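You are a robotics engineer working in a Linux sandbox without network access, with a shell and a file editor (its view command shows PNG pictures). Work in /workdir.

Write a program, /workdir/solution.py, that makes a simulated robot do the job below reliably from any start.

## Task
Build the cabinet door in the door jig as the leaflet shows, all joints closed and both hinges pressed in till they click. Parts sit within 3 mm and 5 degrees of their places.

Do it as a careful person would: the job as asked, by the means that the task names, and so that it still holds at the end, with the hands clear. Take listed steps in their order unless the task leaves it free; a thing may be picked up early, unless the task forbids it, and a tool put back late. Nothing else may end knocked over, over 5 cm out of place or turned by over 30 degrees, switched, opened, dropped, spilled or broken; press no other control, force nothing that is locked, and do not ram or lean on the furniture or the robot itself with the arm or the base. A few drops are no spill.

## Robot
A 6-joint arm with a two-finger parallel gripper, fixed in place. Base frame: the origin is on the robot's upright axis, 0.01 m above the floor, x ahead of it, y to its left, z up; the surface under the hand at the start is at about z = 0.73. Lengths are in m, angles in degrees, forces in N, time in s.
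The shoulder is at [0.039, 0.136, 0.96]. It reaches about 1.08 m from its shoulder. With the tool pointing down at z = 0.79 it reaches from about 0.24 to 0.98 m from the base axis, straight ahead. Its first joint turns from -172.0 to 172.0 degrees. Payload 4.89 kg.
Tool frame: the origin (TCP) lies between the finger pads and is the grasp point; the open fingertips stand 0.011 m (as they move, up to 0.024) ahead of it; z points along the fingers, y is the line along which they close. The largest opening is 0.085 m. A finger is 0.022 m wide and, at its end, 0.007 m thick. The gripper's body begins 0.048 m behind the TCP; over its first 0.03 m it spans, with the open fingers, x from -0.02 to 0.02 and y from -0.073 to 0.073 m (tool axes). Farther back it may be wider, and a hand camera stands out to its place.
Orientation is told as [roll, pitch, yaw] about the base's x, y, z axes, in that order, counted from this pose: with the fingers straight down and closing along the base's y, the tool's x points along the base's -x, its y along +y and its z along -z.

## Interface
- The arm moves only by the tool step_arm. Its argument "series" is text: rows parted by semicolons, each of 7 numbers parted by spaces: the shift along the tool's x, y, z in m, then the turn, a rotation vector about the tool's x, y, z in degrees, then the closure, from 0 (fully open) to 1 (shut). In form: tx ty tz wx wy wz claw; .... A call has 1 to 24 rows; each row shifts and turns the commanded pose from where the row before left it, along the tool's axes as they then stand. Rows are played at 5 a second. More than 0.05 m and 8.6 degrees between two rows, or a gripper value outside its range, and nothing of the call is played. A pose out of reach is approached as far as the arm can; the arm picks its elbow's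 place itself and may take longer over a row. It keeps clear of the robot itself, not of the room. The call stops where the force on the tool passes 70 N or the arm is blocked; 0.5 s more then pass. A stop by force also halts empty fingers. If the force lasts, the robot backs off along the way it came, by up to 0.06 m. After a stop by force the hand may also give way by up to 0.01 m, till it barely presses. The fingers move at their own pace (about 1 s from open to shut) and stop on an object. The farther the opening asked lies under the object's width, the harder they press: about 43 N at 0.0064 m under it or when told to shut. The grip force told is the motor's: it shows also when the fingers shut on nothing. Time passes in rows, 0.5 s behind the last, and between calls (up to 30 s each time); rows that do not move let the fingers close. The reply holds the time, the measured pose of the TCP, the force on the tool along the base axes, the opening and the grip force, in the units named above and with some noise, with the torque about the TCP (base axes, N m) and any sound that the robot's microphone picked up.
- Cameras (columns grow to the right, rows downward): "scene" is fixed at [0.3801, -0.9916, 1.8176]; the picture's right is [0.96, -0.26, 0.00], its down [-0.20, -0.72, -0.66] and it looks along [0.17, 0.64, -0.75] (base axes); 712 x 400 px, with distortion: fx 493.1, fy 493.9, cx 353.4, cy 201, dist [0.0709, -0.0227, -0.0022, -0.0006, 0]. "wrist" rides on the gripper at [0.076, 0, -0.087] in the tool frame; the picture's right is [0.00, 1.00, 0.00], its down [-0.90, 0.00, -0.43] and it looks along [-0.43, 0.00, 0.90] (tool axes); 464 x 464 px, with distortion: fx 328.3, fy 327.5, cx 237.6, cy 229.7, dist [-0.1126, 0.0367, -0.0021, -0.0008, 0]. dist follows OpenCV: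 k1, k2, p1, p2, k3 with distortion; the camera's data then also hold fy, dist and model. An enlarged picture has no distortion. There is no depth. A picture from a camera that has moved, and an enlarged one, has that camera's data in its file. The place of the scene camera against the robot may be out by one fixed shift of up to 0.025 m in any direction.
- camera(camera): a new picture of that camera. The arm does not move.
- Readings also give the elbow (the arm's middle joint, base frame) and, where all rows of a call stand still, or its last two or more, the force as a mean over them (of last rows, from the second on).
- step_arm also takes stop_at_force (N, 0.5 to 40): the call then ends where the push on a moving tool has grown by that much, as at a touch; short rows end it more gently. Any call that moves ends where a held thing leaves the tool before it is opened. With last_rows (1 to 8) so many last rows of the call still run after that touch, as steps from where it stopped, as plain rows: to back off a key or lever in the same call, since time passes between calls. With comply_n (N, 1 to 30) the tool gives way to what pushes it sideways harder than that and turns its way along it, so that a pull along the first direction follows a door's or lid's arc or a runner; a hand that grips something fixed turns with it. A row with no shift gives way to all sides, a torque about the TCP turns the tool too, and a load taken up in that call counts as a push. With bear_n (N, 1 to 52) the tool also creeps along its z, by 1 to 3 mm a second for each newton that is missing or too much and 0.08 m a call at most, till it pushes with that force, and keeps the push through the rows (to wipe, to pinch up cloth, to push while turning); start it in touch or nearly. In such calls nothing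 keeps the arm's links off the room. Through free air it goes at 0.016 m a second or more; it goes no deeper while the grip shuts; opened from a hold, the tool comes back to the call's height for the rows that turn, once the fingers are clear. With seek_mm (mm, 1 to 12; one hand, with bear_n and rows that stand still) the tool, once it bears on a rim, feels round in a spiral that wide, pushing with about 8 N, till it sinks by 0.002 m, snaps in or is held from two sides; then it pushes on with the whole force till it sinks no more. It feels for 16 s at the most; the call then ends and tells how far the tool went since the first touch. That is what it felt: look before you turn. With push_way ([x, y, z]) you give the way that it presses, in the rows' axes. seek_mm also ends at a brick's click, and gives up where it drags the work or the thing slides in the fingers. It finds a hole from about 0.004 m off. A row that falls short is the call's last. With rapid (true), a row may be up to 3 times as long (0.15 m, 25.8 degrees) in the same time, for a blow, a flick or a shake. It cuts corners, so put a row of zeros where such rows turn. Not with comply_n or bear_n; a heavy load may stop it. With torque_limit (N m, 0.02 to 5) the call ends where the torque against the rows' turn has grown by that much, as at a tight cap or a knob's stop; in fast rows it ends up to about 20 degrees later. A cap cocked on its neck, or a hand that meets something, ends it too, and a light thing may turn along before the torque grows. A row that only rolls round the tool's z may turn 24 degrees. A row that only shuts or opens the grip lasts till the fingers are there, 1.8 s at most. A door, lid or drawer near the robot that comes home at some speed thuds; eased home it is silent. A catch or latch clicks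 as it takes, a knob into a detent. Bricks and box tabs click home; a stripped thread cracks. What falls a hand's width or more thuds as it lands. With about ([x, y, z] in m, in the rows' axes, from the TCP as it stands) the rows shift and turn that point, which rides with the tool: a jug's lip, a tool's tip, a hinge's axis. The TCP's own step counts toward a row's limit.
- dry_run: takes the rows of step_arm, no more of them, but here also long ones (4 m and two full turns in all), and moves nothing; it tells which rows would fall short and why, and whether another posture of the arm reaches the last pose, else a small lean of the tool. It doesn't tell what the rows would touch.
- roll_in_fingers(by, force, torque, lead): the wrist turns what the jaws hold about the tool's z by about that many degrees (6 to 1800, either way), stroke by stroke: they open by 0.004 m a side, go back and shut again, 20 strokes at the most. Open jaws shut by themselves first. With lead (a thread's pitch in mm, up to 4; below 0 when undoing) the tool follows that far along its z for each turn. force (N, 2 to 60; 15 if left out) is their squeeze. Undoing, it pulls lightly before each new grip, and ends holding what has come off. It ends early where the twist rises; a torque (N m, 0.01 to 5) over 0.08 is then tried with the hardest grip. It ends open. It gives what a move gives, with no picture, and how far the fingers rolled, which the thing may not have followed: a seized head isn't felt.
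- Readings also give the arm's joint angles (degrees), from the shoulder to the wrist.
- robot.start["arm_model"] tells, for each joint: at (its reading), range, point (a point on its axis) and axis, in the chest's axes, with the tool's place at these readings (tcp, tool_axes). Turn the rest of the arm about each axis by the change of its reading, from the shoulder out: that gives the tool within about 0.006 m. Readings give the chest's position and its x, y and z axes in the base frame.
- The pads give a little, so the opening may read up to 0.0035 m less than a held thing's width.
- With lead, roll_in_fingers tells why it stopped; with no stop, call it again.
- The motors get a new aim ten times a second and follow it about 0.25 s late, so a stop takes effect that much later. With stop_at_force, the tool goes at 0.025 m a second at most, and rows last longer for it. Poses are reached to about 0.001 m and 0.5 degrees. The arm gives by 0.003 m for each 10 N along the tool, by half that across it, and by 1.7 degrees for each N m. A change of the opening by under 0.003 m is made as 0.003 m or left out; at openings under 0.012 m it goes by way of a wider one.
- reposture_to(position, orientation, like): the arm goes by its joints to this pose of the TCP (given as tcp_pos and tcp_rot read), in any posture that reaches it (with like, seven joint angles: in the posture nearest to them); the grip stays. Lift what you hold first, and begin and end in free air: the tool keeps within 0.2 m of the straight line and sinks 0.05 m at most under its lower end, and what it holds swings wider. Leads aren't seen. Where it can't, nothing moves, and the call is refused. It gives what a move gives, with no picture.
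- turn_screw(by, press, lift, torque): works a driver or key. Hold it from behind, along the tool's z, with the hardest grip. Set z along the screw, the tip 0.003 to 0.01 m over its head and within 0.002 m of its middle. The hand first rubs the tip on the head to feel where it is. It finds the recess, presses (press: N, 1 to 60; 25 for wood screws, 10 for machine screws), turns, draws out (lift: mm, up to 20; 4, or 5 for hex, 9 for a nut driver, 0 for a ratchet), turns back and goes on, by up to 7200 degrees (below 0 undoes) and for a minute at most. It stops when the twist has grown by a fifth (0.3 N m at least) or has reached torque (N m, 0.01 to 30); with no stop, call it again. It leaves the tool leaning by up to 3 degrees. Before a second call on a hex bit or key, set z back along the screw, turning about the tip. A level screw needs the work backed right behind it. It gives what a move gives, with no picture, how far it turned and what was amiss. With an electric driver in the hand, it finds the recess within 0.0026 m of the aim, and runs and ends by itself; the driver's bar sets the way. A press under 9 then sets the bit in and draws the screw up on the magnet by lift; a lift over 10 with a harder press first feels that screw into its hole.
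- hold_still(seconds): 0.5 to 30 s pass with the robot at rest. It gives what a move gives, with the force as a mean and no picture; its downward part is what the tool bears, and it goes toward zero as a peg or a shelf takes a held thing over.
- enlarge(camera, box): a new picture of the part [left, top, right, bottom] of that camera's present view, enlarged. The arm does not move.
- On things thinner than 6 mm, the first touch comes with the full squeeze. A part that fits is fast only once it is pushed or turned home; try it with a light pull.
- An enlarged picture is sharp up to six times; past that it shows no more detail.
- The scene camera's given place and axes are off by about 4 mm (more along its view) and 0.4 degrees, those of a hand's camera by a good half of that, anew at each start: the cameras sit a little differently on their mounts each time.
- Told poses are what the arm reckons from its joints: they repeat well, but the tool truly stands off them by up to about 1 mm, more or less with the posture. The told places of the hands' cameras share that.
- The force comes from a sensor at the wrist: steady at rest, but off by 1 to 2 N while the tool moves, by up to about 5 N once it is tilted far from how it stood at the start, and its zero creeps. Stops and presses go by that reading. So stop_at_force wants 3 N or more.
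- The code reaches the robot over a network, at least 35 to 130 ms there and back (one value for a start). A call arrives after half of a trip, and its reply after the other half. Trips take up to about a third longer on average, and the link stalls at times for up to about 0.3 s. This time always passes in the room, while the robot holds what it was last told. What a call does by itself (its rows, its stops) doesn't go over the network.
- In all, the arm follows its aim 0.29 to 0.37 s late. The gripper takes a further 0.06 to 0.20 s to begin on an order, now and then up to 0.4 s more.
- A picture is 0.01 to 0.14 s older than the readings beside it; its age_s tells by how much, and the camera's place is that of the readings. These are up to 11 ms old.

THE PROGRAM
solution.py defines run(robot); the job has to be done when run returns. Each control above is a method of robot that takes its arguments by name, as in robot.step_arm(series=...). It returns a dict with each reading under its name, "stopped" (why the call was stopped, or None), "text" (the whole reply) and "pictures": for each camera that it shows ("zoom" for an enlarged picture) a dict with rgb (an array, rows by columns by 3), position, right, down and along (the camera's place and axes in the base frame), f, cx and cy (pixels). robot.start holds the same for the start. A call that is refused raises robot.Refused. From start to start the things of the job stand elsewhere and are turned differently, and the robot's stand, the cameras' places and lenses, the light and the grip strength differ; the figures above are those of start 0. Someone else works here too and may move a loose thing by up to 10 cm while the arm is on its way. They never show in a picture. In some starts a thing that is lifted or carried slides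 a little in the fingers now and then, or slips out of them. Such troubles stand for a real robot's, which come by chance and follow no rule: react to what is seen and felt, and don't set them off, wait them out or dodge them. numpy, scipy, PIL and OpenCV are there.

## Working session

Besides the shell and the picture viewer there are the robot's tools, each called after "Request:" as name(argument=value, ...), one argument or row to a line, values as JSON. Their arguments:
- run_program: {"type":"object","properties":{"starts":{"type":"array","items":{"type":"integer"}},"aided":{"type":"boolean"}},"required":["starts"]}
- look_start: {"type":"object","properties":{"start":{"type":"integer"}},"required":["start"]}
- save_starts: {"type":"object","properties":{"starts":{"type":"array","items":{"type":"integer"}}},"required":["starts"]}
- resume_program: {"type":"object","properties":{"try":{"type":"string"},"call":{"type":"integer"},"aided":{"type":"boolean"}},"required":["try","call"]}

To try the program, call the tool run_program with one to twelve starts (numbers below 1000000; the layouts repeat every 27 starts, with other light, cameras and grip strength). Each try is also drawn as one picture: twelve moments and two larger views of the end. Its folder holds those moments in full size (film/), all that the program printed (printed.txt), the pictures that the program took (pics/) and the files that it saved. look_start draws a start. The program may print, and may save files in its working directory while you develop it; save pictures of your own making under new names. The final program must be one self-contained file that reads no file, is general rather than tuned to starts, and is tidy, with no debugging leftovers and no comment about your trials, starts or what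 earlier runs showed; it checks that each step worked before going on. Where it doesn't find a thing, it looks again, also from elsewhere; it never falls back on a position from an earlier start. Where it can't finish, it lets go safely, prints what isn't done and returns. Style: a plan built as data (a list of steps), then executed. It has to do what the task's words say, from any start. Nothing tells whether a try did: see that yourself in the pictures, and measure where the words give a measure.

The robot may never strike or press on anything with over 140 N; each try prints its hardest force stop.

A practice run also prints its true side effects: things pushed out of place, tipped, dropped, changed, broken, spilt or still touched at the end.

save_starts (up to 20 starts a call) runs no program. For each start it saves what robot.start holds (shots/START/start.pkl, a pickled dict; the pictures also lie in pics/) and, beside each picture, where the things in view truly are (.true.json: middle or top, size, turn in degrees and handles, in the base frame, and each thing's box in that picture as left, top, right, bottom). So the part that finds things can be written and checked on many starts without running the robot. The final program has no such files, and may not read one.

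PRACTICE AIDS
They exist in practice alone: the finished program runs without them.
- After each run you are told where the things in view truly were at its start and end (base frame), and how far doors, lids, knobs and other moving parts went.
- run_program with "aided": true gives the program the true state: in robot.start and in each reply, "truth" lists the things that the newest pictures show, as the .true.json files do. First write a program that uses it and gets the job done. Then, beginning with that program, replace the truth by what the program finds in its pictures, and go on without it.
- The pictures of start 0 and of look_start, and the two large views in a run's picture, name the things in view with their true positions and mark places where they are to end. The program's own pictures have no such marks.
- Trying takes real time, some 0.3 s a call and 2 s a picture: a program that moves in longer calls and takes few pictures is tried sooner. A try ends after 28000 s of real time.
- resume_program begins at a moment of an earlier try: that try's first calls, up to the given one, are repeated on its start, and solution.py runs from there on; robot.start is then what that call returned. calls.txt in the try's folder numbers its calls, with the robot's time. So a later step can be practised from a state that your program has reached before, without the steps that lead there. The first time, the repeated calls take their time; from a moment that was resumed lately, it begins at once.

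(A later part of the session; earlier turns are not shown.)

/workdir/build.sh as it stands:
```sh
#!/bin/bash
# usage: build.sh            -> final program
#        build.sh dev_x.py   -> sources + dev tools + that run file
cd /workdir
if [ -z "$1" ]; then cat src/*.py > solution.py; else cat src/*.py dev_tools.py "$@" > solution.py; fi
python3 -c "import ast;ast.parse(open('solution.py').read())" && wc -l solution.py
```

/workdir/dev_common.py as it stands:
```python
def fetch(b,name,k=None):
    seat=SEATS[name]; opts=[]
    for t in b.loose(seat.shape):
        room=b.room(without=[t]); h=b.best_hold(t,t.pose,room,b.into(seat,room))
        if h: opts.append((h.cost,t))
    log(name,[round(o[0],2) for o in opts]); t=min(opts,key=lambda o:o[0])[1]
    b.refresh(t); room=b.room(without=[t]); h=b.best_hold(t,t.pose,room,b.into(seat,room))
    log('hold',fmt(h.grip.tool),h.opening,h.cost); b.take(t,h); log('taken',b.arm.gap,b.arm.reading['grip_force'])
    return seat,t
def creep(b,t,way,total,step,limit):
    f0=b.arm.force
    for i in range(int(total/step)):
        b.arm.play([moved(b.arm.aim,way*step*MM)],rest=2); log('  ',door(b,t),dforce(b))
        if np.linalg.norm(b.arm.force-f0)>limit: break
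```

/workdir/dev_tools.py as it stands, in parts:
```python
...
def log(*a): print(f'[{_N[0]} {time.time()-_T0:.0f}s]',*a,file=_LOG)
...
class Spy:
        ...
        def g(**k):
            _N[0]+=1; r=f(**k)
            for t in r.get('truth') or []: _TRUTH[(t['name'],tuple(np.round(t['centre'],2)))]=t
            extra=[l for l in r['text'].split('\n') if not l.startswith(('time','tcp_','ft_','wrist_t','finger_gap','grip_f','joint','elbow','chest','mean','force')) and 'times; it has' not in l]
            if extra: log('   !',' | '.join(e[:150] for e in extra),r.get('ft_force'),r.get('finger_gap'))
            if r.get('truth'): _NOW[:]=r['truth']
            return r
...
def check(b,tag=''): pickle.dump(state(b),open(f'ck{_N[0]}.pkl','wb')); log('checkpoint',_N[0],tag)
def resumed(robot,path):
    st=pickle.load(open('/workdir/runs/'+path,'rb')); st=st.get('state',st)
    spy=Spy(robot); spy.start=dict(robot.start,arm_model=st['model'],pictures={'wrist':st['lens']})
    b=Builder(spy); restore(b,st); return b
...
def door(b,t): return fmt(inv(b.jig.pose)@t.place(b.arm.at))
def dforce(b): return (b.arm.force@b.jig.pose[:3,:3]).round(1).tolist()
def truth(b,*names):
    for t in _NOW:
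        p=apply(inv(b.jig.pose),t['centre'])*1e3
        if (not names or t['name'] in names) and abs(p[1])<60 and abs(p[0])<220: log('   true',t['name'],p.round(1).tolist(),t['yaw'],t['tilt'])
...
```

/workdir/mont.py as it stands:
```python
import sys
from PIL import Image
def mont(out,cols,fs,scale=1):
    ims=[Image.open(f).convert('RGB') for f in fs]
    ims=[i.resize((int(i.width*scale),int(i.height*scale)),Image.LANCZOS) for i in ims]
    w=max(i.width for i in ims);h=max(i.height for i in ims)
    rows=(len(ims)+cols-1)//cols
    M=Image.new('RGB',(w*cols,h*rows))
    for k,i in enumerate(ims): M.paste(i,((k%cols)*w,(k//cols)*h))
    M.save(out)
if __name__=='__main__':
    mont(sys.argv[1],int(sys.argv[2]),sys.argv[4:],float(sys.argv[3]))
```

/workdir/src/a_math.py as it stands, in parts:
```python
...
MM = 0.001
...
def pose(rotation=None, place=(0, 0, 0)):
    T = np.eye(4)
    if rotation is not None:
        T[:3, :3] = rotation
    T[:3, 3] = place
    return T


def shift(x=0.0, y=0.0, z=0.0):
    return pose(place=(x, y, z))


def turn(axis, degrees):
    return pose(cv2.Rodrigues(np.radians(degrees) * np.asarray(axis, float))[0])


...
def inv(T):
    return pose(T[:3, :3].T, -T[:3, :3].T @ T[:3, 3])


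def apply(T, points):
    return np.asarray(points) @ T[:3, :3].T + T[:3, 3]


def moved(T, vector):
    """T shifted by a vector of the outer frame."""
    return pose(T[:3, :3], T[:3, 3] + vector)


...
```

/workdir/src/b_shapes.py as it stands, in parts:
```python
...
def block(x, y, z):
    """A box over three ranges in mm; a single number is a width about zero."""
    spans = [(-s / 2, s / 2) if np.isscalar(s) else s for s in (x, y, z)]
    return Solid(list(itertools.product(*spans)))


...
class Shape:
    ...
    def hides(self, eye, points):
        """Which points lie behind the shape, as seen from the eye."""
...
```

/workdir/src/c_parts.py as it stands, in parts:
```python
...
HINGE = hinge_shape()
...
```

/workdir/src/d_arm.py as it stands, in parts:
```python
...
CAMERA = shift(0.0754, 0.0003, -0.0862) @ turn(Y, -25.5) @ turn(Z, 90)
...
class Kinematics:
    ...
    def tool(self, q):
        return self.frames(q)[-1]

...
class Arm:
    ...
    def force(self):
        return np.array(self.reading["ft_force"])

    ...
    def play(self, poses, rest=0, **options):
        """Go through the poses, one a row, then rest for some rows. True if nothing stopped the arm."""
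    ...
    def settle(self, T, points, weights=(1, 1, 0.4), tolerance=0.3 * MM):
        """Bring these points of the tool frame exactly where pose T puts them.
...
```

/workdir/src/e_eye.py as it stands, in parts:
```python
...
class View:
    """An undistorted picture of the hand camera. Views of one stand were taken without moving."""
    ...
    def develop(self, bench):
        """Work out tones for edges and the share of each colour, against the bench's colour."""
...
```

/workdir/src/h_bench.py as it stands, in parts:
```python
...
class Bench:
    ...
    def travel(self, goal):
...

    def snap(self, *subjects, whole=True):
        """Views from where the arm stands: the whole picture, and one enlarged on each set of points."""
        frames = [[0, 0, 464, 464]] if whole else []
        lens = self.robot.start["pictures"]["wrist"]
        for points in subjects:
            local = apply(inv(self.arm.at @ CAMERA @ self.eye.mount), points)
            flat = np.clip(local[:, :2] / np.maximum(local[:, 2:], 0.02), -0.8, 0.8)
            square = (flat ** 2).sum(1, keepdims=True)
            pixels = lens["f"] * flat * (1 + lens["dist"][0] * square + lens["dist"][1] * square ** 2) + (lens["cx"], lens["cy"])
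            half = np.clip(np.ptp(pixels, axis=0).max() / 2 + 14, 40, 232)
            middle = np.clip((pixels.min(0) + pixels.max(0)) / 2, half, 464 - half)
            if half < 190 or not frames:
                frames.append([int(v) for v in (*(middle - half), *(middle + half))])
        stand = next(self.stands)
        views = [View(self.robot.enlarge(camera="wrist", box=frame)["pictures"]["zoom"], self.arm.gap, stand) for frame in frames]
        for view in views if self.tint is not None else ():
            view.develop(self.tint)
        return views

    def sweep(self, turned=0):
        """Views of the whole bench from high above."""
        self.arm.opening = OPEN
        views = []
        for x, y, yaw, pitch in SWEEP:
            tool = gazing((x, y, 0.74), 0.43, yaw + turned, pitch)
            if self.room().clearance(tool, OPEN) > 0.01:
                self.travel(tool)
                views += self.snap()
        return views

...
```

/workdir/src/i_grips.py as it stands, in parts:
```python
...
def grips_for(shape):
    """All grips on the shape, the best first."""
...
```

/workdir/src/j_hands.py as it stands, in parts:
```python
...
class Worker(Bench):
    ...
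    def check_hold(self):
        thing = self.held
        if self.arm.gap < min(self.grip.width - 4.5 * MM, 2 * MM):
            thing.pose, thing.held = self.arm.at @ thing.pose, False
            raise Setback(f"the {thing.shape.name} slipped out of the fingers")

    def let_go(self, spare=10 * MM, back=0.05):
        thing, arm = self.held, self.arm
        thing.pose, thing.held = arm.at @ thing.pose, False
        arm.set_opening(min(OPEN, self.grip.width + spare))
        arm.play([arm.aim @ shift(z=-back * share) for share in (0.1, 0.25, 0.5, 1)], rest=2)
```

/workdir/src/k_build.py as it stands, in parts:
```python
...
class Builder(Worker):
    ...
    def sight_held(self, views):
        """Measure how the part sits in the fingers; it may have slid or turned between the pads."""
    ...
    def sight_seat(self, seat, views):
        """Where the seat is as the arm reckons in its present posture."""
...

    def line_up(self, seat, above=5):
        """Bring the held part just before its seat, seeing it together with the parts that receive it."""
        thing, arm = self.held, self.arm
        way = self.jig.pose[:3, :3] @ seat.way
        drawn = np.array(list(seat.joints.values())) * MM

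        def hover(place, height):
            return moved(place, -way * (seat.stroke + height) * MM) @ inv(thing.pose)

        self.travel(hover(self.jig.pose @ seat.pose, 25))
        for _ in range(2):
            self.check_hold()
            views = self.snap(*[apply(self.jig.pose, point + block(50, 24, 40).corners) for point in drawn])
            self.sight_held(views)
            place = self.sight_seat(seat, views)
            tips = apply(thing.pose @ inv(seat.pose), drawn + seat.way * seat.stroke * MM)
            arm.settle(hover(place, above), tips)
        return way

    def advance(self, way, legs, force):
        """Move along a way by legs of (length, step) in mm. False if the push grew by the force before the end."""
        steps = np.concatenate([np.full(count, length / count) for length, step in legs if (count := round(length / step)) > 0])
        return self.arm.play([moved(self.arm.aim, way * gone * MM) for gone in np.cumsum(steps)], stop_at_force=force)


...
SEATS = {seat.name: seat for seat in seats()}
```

View /workdir/t/a.png

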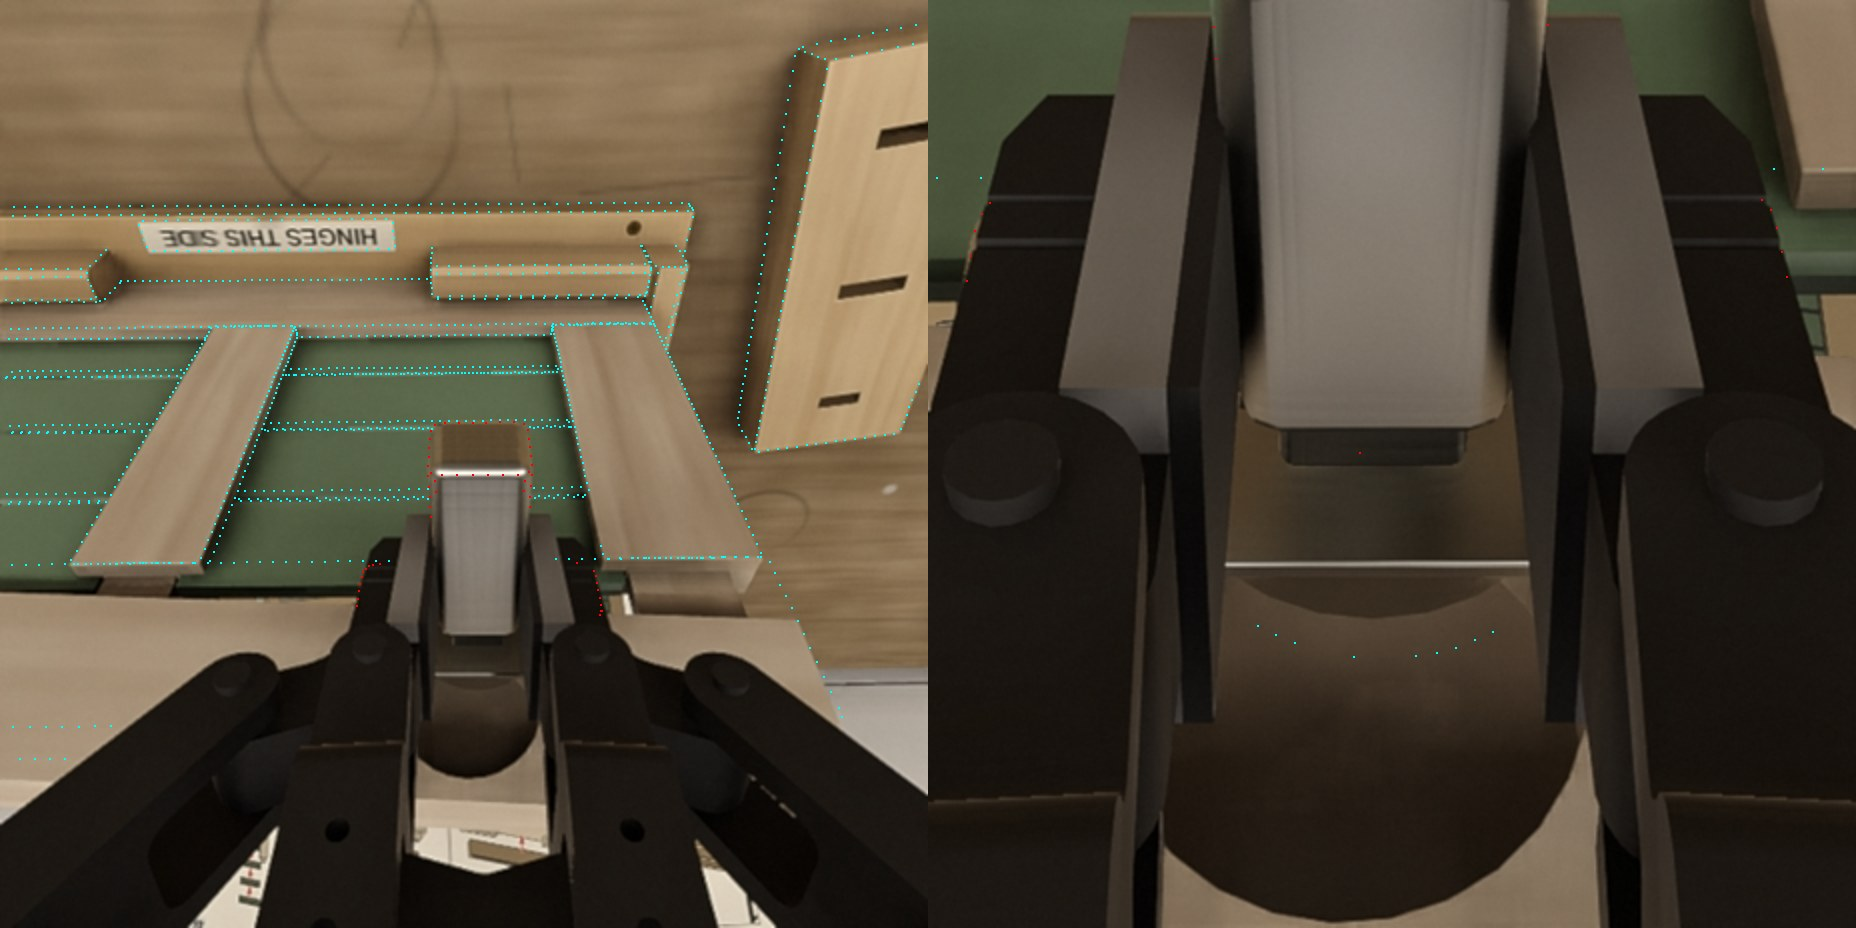

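View /workdir/runs/018_start0/film.png

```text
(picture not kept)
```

```bash
cd /workdir
python3 - <<'E'
p='/workdir/src/h_bench.py'; s=open(p).read()
a=s.index('    def snap'); b=s.index('    def sweep')
s=s[:a]+'''    def snap(self, *subjects):
        """Views from where the arm stands: the whole picture, and one enlarged on each set of points in it."""
        frames, lens = [[0, 0, 464, 464]], self.robot.start["pictures"]["wrist"]
        for points in subjects:
            local = apply(inv(self.arm.at @ CAMERA @ self.eye.mount), points)
            flat = np.clip(local[:, :2] / np.maximum(local[:, 2:], 0.02), -0.8, 0.8)
            square = (flat ** 2).sum(1, keepdims=True)
            pixels = lens["f"] * flat * (1 + lens["dist"][0] * square + lens["dist"][1] * square ** 2) + (lens["cx"], lens["cy"])
            half = np.clip(np.ptp(pixels, axis=0).max() / 2 + 14, 40, 232)
            middle = np.clip((pixels.min(0) + pixels.max(0)) / 2, half, 464 - half)
            if half < 190 and np.abs(flat.mean(0)).max() < 0.7:
                frames.append([int(v) for v in (*(middle - half), *(middle + half))])
        stand = next(self.stands)
        views = [View(self.robot.enlarge(camera="wrist", box=frame)["pictures"]["zoom"], self.arm.gap, stand) for frame in frames]
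        for view in views if self.tint is not None else ():
            view.develop(self.tint)
        return views

'''+s[b:]
open(p,'w').write(s)
p='/workdir/src/k_build.py'; s=open(p).read()
a=s.index('    def line_up'); b=s.index('    def advance')
s=s[:a]+'''    def bands(self):
        """The held part's edge points in sight, parted into bands of the picture that are worth enlarging."""
        thing, camera = self.held, CAMERA @ self.eye.mount
        points = thing.shape.points[~thing.shape.hides(apply(inv(thing.pose), camera[:3, 3]), thing.shape.points)]
        local = apply(inv(camera) @ thing.pose, points)
        flat = local[:, :2] / np.maximum(local[:, 2:], 0.01)
        seen = np.abs(flat).max(1) < 0.68
        points, rows = points[seen], flat[seen, 1]
        count = np.ceil(np.ptp(rows) / 0.5)
        band = np.minimum((rows - rows.min()) * count // np.ptp(rows), count - 1)
        return [apply(thing.place(self.arm.at), points[band == i]) for i in np.unique(band)]

    def line_up(self, seat, above=5):
        """Bring the held part just before its seat, seeing it together with the parts that receive it."""
        thing, arm = self.held, self.arm
        way = self.jig.pose[:3, :3] @ seat.way
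        drawn = np.array(list(seat.joints.values())) * MM
        tips = apply(inv(seat.pose), drawn + seat.way * seat.stroke * MM)
        self.travel(moved(self.jig.pose @ seat.pose, -way * (seat.stroke + 25) * MM) @ inv(thing.pose))
        for attempt in range(5):
            self.check_hold()
            views = self.snap(*self.bands(), *[apply(self.jig.pose, point + block(50, 24, 40).corners) for point in drawn])
            self.sight_held(views)
            place = self.sight_seat(seat, views)
            hover = moved(place, -way * (seat.stroke + above) * MM)
            miss = apply(hover, tips) - apply(thing.place(arm.at), tips)
            if attempt and np.linalg.norm(np.cross(miss, way), axis=1).max() < (0.45 + 0.15 * attempt) * MM:
                break
            arm.settle(hover @ inv(thing.pose), apply(thing.pose, tips))
        return way

'''+s[b:]
open(p,'w').write(s)
E
cat > dev_x.py <<'E'
def run(robot):
    b=resumed(robot,'017_start0/ck534.pkl'); _N[0]=534; arm=b.arm
    try:
        seat,t=SEATS['hinge stile'],b.held; way=b.line_up(seat); check(b,'hinge stile lined'); log(door(b,t),dforce(b)); truth(b,'hinge stile')
        creep(b,t,way,10,2,6); b.snap(); truth(b,'hinge stile'); check(b,'engaged')
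        b.let_go(spare=5*MM); t.seat=seat; t.pose=b.jig.pose@seat.pose; b.snap(); truth(b,'hinge stile'); check(b,'stile in')
        gs=grips_for(HINGE); gs[:]=[g for g in gs if g.tool[1,0]+g.tool[2,0]>0]
        seat,t=fetch(b,'left hinge'); way=b.line_up(seat); check(b,'hinge lined'); log(door(b,t),dforce(b)); truth(b,'hinge stile','cup hinge')
        P=t.place(arm.at)@shift(0,.0113,.001)@turn(X,-3.5)@shift(0,-.0113,0)
        arm.settle(P@inv(t.pose),apply(t.pose,[[0,.0113,0]]))
        f0=arm.force
        for i in range(22):
            arm.play([moved(arm.aim,2*MM*way)],rest=2); log(door(b,t),dforce(b))
            if i%2: b.snap(); truth(b,'hinge stile','cup hinge')
            if np.linalg.norm(arm.force-f0)>25: break
    except Exception: log(traceback.format_exc()); print('ERR')
E
./build.sh dev_common.py dev_x.py
```

```text
1563 solution.py
```

Request:
resume_program(
  try="017_start0",
  call=534,
  aided=true,
)

```text
start 0: the program ran to its end; ended at 1006 s after 95 calls; force stops 0; side effects: cd hinge is still touched; picture: runs/019_start0/film.png
truly, at the start (base frame, m): plain stile middle [0.677, -0.087, 0.755], turned -90.0 degrees; end rail middle [0.8, 0.35, 0.74], turned 81.0 degrees; end rail middle [0.872, 0.219, 0.74], turned 16.0 degrees; center rail middle [0.581, 0.094, 0.75], turned -166.0 degrees; door slat middle [0.554, -0.495, 0.76], turned -84.0 degrees; door slat middle [0.59, -0.492, 0.76], turned -84.0 degrees; door slat middle [0.626, -0.489, 0.76], turned -84.0 degrees; door slat middle [0.662, -0.483, 0.76], turned -84.0 degrees; door slat middle [0.698, -0.482, 0.76], turned -84.0 degrees; door slat middle [0.733, -0.474, 0.76], turned -84.0 degrees; door slat middle [0.769, -0.473, 0.76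], turned -84.0 degrees; door slat middle [0.805, -0.471, 0.76], turned -84.0 degrees; hinge stile middle [0.582, -0.076, 0.74], turned -76.0 degrees; cup hinge middle [0.544, 0.377, 0.74], turned 21.0 degrees; cup hinge middle [0.65, 0.367, 0.74], turned 50.0 degrees; rail block middle [0.731, 0.209, 0.746], turned -78.0 degrees
truly, at the end (base frame, m): plain stile middle [0.758, -0.107, 0.768], turned 93.0 degrees; end rail middle [0.762, 0.064, 0.865], turned -87.0 degrees; end rail middle [0.775, -0.276, 0.865], turned 93.0 degrees; center rail middle [0.769, -0.106, 0.865], turned -87.0 degrees; door slat middle [0.758, -0.024, 0.805], turned -87.0 degrees; door slat middle [0.762, -0.025, 0.844], turned -88.0 degrees; door slat middle [0.768, -0.024, 0.883], turned -88.0 degrees; door slat middle [0.773, -0.024, 0.922], turned -88.0 degrees; door slat middle [0.765, -0.189, 0.805], turned -87.0 degrees; door slat middle [0.77, -0.188, 0.844], turned -88.0 degrees; door slat middle [0.774, -0.189, 0.883], turned -88.0 degrees; door slat middle [0.778, -0.189, 0.922], turned -88.0 degrees; hinge stile middle [0.78, -0.106, 0.961], turned -88.0 degrees; cup hinge middle [0.74, -0.002, 0.968], turned -88.0 degrees; cup hinge middle [0.65, 0.367, 0.74], turned 50.0 degrees; rail block middle [0.731, 0.209, 0.746], turned -78.0 degrees
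```

```bash
cd /workdir && grep -v "true door\|fit \(plain\|left\|right\|center\)" runs/019_start0/log.txt | cut -c1-190 | sed 's/np.float64//g'; ls runs/019_start0 | tr '\n' ' '
```

```text
[540 46s]    held hinge stile [-0.7, 0.7, -0.1] [0.74, -0.22, -0.88] 0.95
[540 46s]    sway [-0.0, -0.3, 0.2] [-0.03, 0.02, -0.05]
[549 57s]    held hinge stile [0.1, 0.1, -0.0] [0.16, -0.01, -0.05] 0.96
[549 57s]    sway [-0.2, -0.2, -0.4] [0.03, 0.04, -0.04]
[558 68s]    held hinge stile [0.0, 0.0, -0.0] [-0.0, -0.0, -0.01] 0.96
[558 68s]    sway [-0.3, -0.2, -0.3] [0.03, 0.04, -0.04]
[558 69s] checkpoint 558 hinge stile lined
[558 69s] [1.1, 0.4, 246.2] [-0.13, 0.19, -0.05] [-0.7, 1.7, -1.5]
[558 69s]    true hinge stile [1.1, 0.5, 246.2] -87.0 90
[559 71s]    [1.1, 0.5, 244.4] [-0.13, 0.19, -0.05] [-0.8, 2.1, -1.4]
[560 72s]    [1.0, 0.5, 241.8] [-0.13, 0.19, -0.05] [-0.7, 2.0, -1.3]
[561 73s]    [1.2, 0.7, 240.2] [-0.13, 0.19, -0.05] [-0.5, 2.1, -1.4]
[562 75s]    [1.1, 0.5, 237.7] [-0.13, 0.19, -0.05] [-0.6, 2.3, -1.4]
[563 77s]    [1.0, 0.6, 236.4] [-0.13, 0.19, -0.05] [-0.4, 2.1, -1.4]
[564 78s]    true hinge stile [1.1, 0.5, 236.2] -87.0 90
[564 78s] checkpoint 564 engaged
[567 85s]    true hinge stile [1.1, 0.5, 218.2] -87.0 90
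[567 85s] checkpoint 567 stile in
[567 85s] left hinge [(5.13), (3.53)]
[574 94s] hold [0.0, -39.2, 26.0] [-110.4, -110.4, -29.58] 0.035500000000000004 3.526234810855391
[580 102s] taken 0.0181 42.4
[586 112s]    held cup hinge [-1.7, -0.4, 1.1] [-0.11, -0.19, 0.24] 0.91
[586 112s]    sway [0.2, 0.7, 0.1] [0.06, -0.02, 0.05]
[586 112s]    fit hinge stile [0.8, 0.4, 0.1] [0.0, 0.02, 0.02] 0.79
[594 124s]    held cup hinge [-0.0, 0.1, -0.1] [-0.02, -0.07, -0.1] 0.89
[594 124s]    sway [-0.0, 0.9, 0.2] [0.12, 0.03, 0.07]
[594 124s]    fit hinge stile [0.7, 0.1, 0.0] [0.04, -0.03, -0.01] 0.72
[594 124s] checkpoint 594 hinge lined
[594 124s] [-104.2, -25.0, 221.6] [-0.05, 0.01, -0.06] [0.5, 0.2, -0.3]
[594 124s]    true hinge stile [1.1, 0.5, 218.2] -87.0 90
[594 124s]    true cup hinge [-104.4, -50.7, 221.2] -87.0 90
[597 130s] [-103.6, -23.5, 223.4] [-3.55, 0.02, -0.26] [0.5, 0.2, -0.6]
[598 132s] [-104.0, -21.1, 223.1] [-3.55, 0.02, -0.26] [0.5, 0.2, -0.3]
[599 132s]    true hinge stile [1.1, 0.5, 218.2] -87.0 90
[599 132s]    true cup hinge [-104.2, -46.7, 225.2] -88.0 87
[600 135s] [-104.2, -18.6, 223.6] [-3.55, 0.02, -0.26] [0.7, -0.0, -0.8]
[601 138s] [-104.0, -17.2, 223.1] [-3.65, 0.02, -0.26] [0.6, 0.2, -1.5]
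[602 139s]    true hinge stile [1.1, 0.5, 219.2] -87.0 89
[602 139s]    true cup hinge [-104.1, -43.7, 225.2] -88.0 87
[603 142s] [-104.3, -15.3, 223.3] [-3.65, 0.02, -0.26] [0.5, -0.1, -1.8]
[604 144s] [-104.5, -12.8, 223.3] [-3.65, 0.02, -0.26] [0.6, 0.1, -0.7]
[605 145s]    true hinge stile [1.2, 2.5, 219.2] -88.0 89
[605 145s]    true cup hinge [-103.8, -38.7, 224.2] -88.0 87
[606 148s] [-103.9, -10.7, 223.7] [-3.65, 0.02, -0.26] [0.2, -0.2, -1.7]
[607 151s] [-104.6, -9.6, 223.2] [-3.65, 0.02, -0.26] [0.7, -0.1, -1.0]
[608 152s]    true hinge stile [1.3, 4.5, 219.2] -88.0 88
[608 152s]    true cup hinge [-104.7, -35.7, 224.2] -88.0 87
[609 154s] [-104.0, -7.5, 223.8] [-3.65, 0.02, -0.26] [0.3, -0.3, -1.5]
[610 157s] [-104.3, -5.1, 223.0] [-3.65, 0.02, -0.26] [0.5, -0.3, -0.7]
[611 158s]    true hinge stile [1.4, 6.4, 219.2] -88.0 87
[611 158s]    true cup hinge [-104.5, -31.7, 225.2] -88.0 87
[612 161s] [-103.9, -3.2, 223.7] [-3.65, 0.02, -0.16] [-0.2, -0.6, -1.5]
[613 164s] [-104.0, -0.7, 223.4] [-3.55, 0.02, -0.26] [0.7, -0.4, -0.5]
[614 165s]    true hinge stile [1.5, 9.4, 219.2] -87.0 87
[614 165s]    true cup hinge [-104.3, -26.7, 225.2] -88.0 87
[615 168s] [-104.5, 1.4, 223.6] [-3.75, 0.02, -0.26] [1.0, -0.5, -2.1]
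[616 171s] [-104.0, 2.7, 223.5] [-3.85, 0.02, -0.26] [0.2, -1.0, -2.3]
[617 172s]    true hinge stile [1.7, 13.4, 219.2] -87.0 86
[617 172s]    true cup hinge [-104.2, -23.7, 225.2] -87.0 86
[618 175s] [-104.0, 4.4, 223.4] [-3.85, 0.02, -0.26] [0.8, -2.6, -0.7]
[619 178s] [-104.4, 5.5, 223.5] [-4.05, 0.02, -0.26] [0.9, -4.4, -0.2]
[620 179s]    true hinge stile [0.8, 15.5, 219.2] -88.0 86
[620 179s]    true cup hinge [-104.0, -20.7, 225.2] -88.0 86
[621 182s] [-104.2, 7.0, 223.4] [-4.15, 0.02, -0.26] [0.5, -6.0, 0.1]
[622 185s] [-103.9, 8.6, 223.3] [-4.35, 0.03, -0.36] [0.1, -8.4, 0.0]
[623 185s]    true hinge stile [0.9, 18.5, 219.2] -88.0 85
[623 185s]    true cup hinge [-103.9, -17.7, 225.2] -88.0 86
[624 189s] [-104.0, 9.8, 223.4] [-4.45, 0.03, -0.36] [-0.1, -9.8, 0.1]
[625 192s] [-104.1, 11.2, 223.3] [-4.55, 0.03, -0.46] [0.5, -11.8, 0.4]
[626 193s]    true hinge stile [1.0, 20.5, 218.2] -88.0 84
[626 193s]    true cup hinge [-103.7, -14.7, 225.2] -88.0 86
[627 197s] [-104.3, 12.2, 223.1] [-4.65, -0.06, -0.51] [0.8, -14.3, 1.0]
[628 200s] [-104.3, 13.6, 223.1] [-4.85, 0.03, -0.36] [0.2, -16.3, 1.6]
[629 201s]    true hinge stile [1.1, 22.5, 218.2] -88.0 83
[629 201s]    true cup hinge [-104.6, -12.7, 225.2] -88.0 85
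calls.txt ck558.pkl ck564.pkl ck567.pkl ck594.pkl film film.png log.txt pics printed.txt solution.py v536.jpg v537.jpg v538.jpg v539.jpg v540.jpg v545.jpg v546.jpg v547.jpg v548.jpg v549.jpg v554.jpg v555.jpg v556.jpg v557.jpg v558.jpg v583.jpg v584.jpg v585.jpg v586.jpg v591.jpg v592.jpg v593.jpg v594.jpg 
```

```bash
cd /workdir && cat > dev_x.py <<'E'
def run(robot):
    b=resumed(robot,'019_start0/ck594.pkl'); _N[0]=629; arm=b.arm; t=b.held; way=b.jig.pose[:3,1]
    try:
        for i in range(16):
            arm.play([moved(arm.aim,2*MM*way)],rest=2); log(door(b,t),dforce(b),arm.reading['wrist_torque'])
            if i==0: log(arm.reading['text'],list(arm.reading))
            if i%2: b.snap(); truth(b,'hinge stile','cup hinge')
            if np.linalg.norm(arm.force)>42 or 'click' in arm.heard: break
        while arm.force@way<-1:
            arm.play([moved(arm.aim,-4*MM*way)],rest=2); log(door(b,t),dforce(b))
        b.snap(); truth(b,'hinge stile','cup hinge')
        for i in range(8):
            arm.play([moved(arm.aim,-4*MM*way)],rest=2); log(door(b,t),dforce(b)); b.snap(); truth(b,'hinge stile','cup hinge')
    except Exception: log(traceback.format_exc()); print('ERR')
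E
./build.sh dev_common.py dev_x.py; cd runs/019_start0;  python3 ../../mont.py /workdir/t/a.png 3 .6 v591.jpg v592.jpg v594.jpg
```

```text
1561 solution.py
```

Request:
resume_program(
  try="019_start0",
  call=629,
  aided=true,
)

```text
start 0: the program ran to its end; ended at 1053 s after 49 calls; force stops 0; side effects: cd hinge is still touched; picture: runs/020_start0/film.png
truly, at the start (base frame, m): plain stile middle [0.677, -0.087, 0.755], turned -90.0 degrees; end rail middle [0.8, 0.35, 0.74], turned 81.0 degrees; end rail middle [0.872, 0.219, 0.74], turned 16.0 degrees; center rail middle [0.581, 0.094, 0.75], turned -166.0 degrees; door slat middle [0.554, -0.495, 0.76], turned -84.0 degrees; door slat middle [0.59, -0.492, 0.76], turned -84.0 degrees; door slat middle [0.626, -0.489, 0.76], turned -84.0 degrees; door slat middle [0.662, -0.483, 0.76], turned -84.0 degrees; door slat middle [0.698, -0.482, 0.76], turned -84.0 degrees; door slat middle [0.733, -0.474, 0.76], turned -84.0 degrees; door slat middle [0.769, -0.473, 0.76], turned -84.0 degrees; door slat middle [0.805, -0.471, 0.76], turned -84.0 degrees; hinge stile middle [0.582, -0.076, 0.74], turned -76.0 degrees; cup hinge middle [0.544, 0.377, 0.74], turned 21.0 degrees; cup hinge middle [0.65, 0.367, 0.74], turned 50.0 degrees; rail block middle [0.731, 0.209, 0.746], turned -78.0 degrees
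truly, at the end (base frame, m): plain stile middle [0.757, -0.107, 0.768], turned 93.0 degrees; end rail middle [0.742, 0.063, 0.866], turned -87.0 degrees; end rail middle [0.759, -0.277, 0.865], turned 93.0 degrees; center rail middle [0.751, -0.107, 0.865], turned -87.0 degrees; door slat middle [0.751, -0.024, 0.805], turned -87.0 degrees; door slat middle [0.749, -0.026, 0.844], turned -88.0 degrees; door slat middle [0.745, -0.025, 0.883], turned -88.0 degrees; door slat middle [0.742, -0.025, 0.923], turned -87.0 degrees; door slat middle [0.759, -0.189, 0.805], turned -87.0 degrees; door slat middle [0.756, -0.189, 0.844], turned -88.0 degrees; door slat middle [0.753, -0.19, 0.883], turned -88.0 degrees; door slat middle [0.75, -0.19, 0.923], turned -87.0 degrees; hinge stile middle [0.744, -0.107, 0.963], turned -87.0 degrees; cup hinge middle [0.703, -0.004, 0.965], turned -87.0 degrees; cup hinge middle [0.65, 0.367, 0.74], turned 50.0 degrees; rail block middle [0.731, 0.209, 0.746], turned -78.0 degrees
```

```bash
cd /workdir && cat runs/020_start0/log.txt | cut -c1-290
```

```text
[630 145s] [-104.3, 14.9, 223.5] [-5.05, 0.03, -0.36] [0.2, -19.0, 0.9] [0.04, 0.66, 0.01]
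[630 145s] time: 1007.3
tcp_pos: [0.732, -0.0028, 0.9966]
tcp_rot: [-0.5, 25.5, -177.7]
ft_force: [-19.0, -1.1, 0.9]
mean force: [-18.96, -1.34, 1.13]
wrist_torque: [0.04, 0.66, 0.01]
finger_gap: 0.0181
grip_force: 42.6
joint angles: [-14.6, 16.6, 0.0, 103.1, 144.0, 82.3, 164.6]
elbow: [0.179, -0.0238, 1.3669]
joints allow a turn about the tool's z of: [10.0, -340.0]
chest position: [-0.0006, 0.0001, 0.96]
chest axes: [[1.0, 0.0, 0.0006], [0.0, 1.0, 0.0], [-0.0006, 0.0, 1.0]] ['stopped', 'text', 'time', 'tcp_pos', 'tcp_rot', 'ft_force', 'mean force', 'wrist_torque', 'finger_gap', 'grip_force', 'joint angles', 'elbow', "joints allow a turn about the tool's z of", 'chest position', 'chest axes
[631 149s] [-104.5, 16.1, 223.8] [-5.05, 0.02, -0.26] [0.4, -20.6, 1.3] [0.06, 0.62, 0.05]
[632 150s]    true hinge stile [1.2, 24.5, 218.2] -88.0 82
[632 150s]    true cup hinge [-104.6, -10.7, 226.2] -88.0 84
[633 153s] [-104.3, 17.6, 224.1] [-5.05, 0.02, -0.26] [0.5, -23.0, 2.7] [0.06, 0.67, 0.02]
[634 156s]    ! heard: snap [-23.4, -1.0, 3.5] 0.0181
[634 156s] [-104.2, 19.1, 224.6] [-5.05, 0.13, -0.61] [-0.1, -23.4, 3.5] [0.13, 0.69, -0.14]
[635 157s]    true hinge stile [1.2, 25.5, 218.2] -88.0 82
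[635 157s]    true cup hinge [-104.4, -7.7, 227.2] -88.0 82
[636 160s] [-104.5, 20.6, 224.9] [-5.15, 0.13, -0.61] [1.2, -26.6, 3.5] [0.12, 0.66, -0.18]
[637 163s] [-104.3, 21.9, 225.0] [-5.15, 0.13, -0.71] [1.2, -28.8, 5.6] [0.11, 0.7, -0.2]
[638 164s]    true hinge stile [1.3, 27.5, 218.2] -88.0 81
[638 164s]    true cup hinge [-104.3, -5.7, 228.2] -88.0 81
[639 167s] [-104.3, 23.1, 225.7] [-5.15, 0.13, -0.71] [0.8, -30.9, 5.4] [0.12, 0.74, -0.2]
[640 170s] [-103.9, 24.6, 226.1] [-5.25, 0.22, -0.67] [0.1, -33.5, 5.6] [0.12, 0.72, -0.21]
[641 171s]    true hinge stile [1.5, 30.5, 219.2] -88.0 80
[641 171s]    true cup hinge [-104.2, -2.7, 229.1] -88.0 80
[642 174s] [-103.9, 26.2, 226.6] [-5.15, 0.23, -0.77] [0.3, -35.5, 7.0] [0.16, 0.67, -0.23]
[643 176s] [-104.1, 27.7, 226.7] [-5.15, 0.14, -0.81] [0.7, -37.7, 7.8] [0.11, 0.65, -0.26]
[644 177s]    true hinge stile [1.6, 32.5, 219.2] -88.0 79
[644 177s]    true cup hinge [-104.1, -0.7, 230.1] -88.0 79
[645 180s] [-104.2, 31.6, 226.6] [-4.65, 0.23, -0.87] [1.1, -30.6, 8.2] [0.2, 0.53, -0.27]
[646 183s] [-104.0, 32.7, 226.9] [-4.95, 0.32, -0.92] [0.4, -32.8, 7.2] [0.17, 0.62, -0.32]
[647 184s]    true hinge stile [1.5, 31.5, 219.2] -89.0 79
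[647 184s]    true cup hinge [-104.1, -0.7, 230.1] -89.0 79
[648 187s] [-104.0, 34.1, 227.3] [-5.05, 0.33, -1.02] [0.3, -35.3, 8.5] [0.21, 0.71, -0.31]
[649 190s] [-103.6, 35.9, 227.6] [-5.05, 0.24, -1.07] [0.9, -37.3, 8.6] [0.2, 0.68, -0.35]
[650 191s]    true hinge stile [1.6, 33.5, 220.2] -89.0 79
[650 191s]    true cup hinge [-104.0, 2.3, 231.1] -89.0 79
[651 194s] [-103.7, 40.4, 227.3] [-4.75, 0.31, -0.72] [1.5, -28.8, 8.2] [0.23, 0.57, -0.2]
[652 197s] [-103.9, 41.7, 227.5] [-4.95, 0.32, -0.82] [0.9, -31.1, 9.8] [0.25, 0.65, -0.26]
[653 198s]    true hinge stile [1.6, 33.5, 220.2] -89.0 79
[653 198s]    true cup hinge [-104.0, 1.3, 232.1] -89.0 79
[654 201s] [-103.6, 40.1, 228.3] [-4.45, 0.4, -0.87] [1.5, -24.3, 10.0]
[655 204s] [-103.7, 38.2, 228.9] [-3.95, 0.4, -0.77] [1.8, -18.2, 9.5]
[656 207s] [-103.9, 35.9, 229.2] [-3.55, 0.3, -0.72] [2.1, -13.3, 8.8]
[657 210s] [-103.6, 33.3, 229.3] [-3.05, 0.12, -0.71] [1.2, -8.9, 10.2]
[658 213s] [-103.4, 30.9, 229.4] [-2.85, 0.03, -0.66] [1.9, -6.4, 9.4]
[659 215s] [-103.7, 27.2, 229.3] [-2.75, -0.06, -0.61] [2.1, -3.1, 6.7]
[660 218s] [-103.4, 24.1, 228.6] [-2.65, -0.07, -0.41] [1.4, -1.2, 6.7]
[661 221s] [-103.4, 20.3, 226.9] [-2.85, -0.25, -0.21] [1.6, 0.0, 3.6]
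[662 222s]    true hinge stile [1.8, 15.4, 221.2] -88.0 84
[662 222s]    true cup hinge [-104.0, -19.7, 229.2] -88.0 84
[663 225s] [-104.1, 16.0, 223.7] [-3.05, -0.16, -0.16] [0.1, 1.9, -0.5]
[664 226s]    true hinge stile [1.6, 11.4, 219.2] -87.0 85
[664 226s]    true cup hinge [-104.2, -24.7, 226.2] -87.0 85
[665 229s] [-104.0, 12.3, 223.5] [-2.95, -0.07, -0.21] [0.9, 1.8, -1.2]
[666 230s]    true hinge stile [1.4, 7.4, 219.2] -87.0 86
[666 230s]    true cup hinge [-104.3, -27.7, 225.2] -87.0 86
[667 233s] [-104.3, 8.4, 223.2] [-2.95, 0.02, -0.16] [0.6, 3.0, -3.3]
[668 234s]    true hinge stile [1.3, 4.5, 219.2] -87.0 87
[668 234s]    true cup hinge [-103.5, -31.7, 225.2] -87.0 87
[669 236s] [-104.5, 4.7, 223.1] [-3.05, 0.02, -0.16] [1.0, 2.3, -3.6]
[670 237s]    true hinge stile [1.1, 1.5, 219.2] -87.0 88
[670 237s]    true cup hinge [-103.7, -34.7, 224.2] -87.0 88
[671 240s] [-103.9, 0.0, 222.5] [-3.05, 0.02, -0.16] [0.6, 3.2, -4.1]
[672 241s]    true hinge stile [0.9, -3.5, 219.2] -87.0 89
[672 241s]    true cup hinge [-103.9, -39.7, 224.2] -87.0 89
[673 243s] [-104.3, -3.0, 222.4] [-2.95, 0.02, -0.16] [0.8, 3.1, -4.4]
[674 244s]    true hinge stile [0.8, -6.5, 220.2] -87.0 90
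[674 244s]    true cup hinge [-104.0, -42.7, 223.2] -87.0 90
[675 247s] [-104.4, -7.6, 222.3] [-3.05, 0.1, -0.11] [1.2, 2.9, -4.8]
[676 248s]    true hinge stile [0.6, -10.5, 220.3] -87.0 91
[676 248s]    true cup hinge [-104.2, -46.7, 223.2] -87.0 91
[677 251s] [-104.3, -11.0, 222.1] [-2.95, 0.1, -0.11] [0.8, 5.5, -5.6]
[678 251s]    true hinge stile [0.4, -13.5, 220.3] -87.0 92
[678 251s]    true cup hinge [-104.4, -49.7, 222.2] -87.0 92
```

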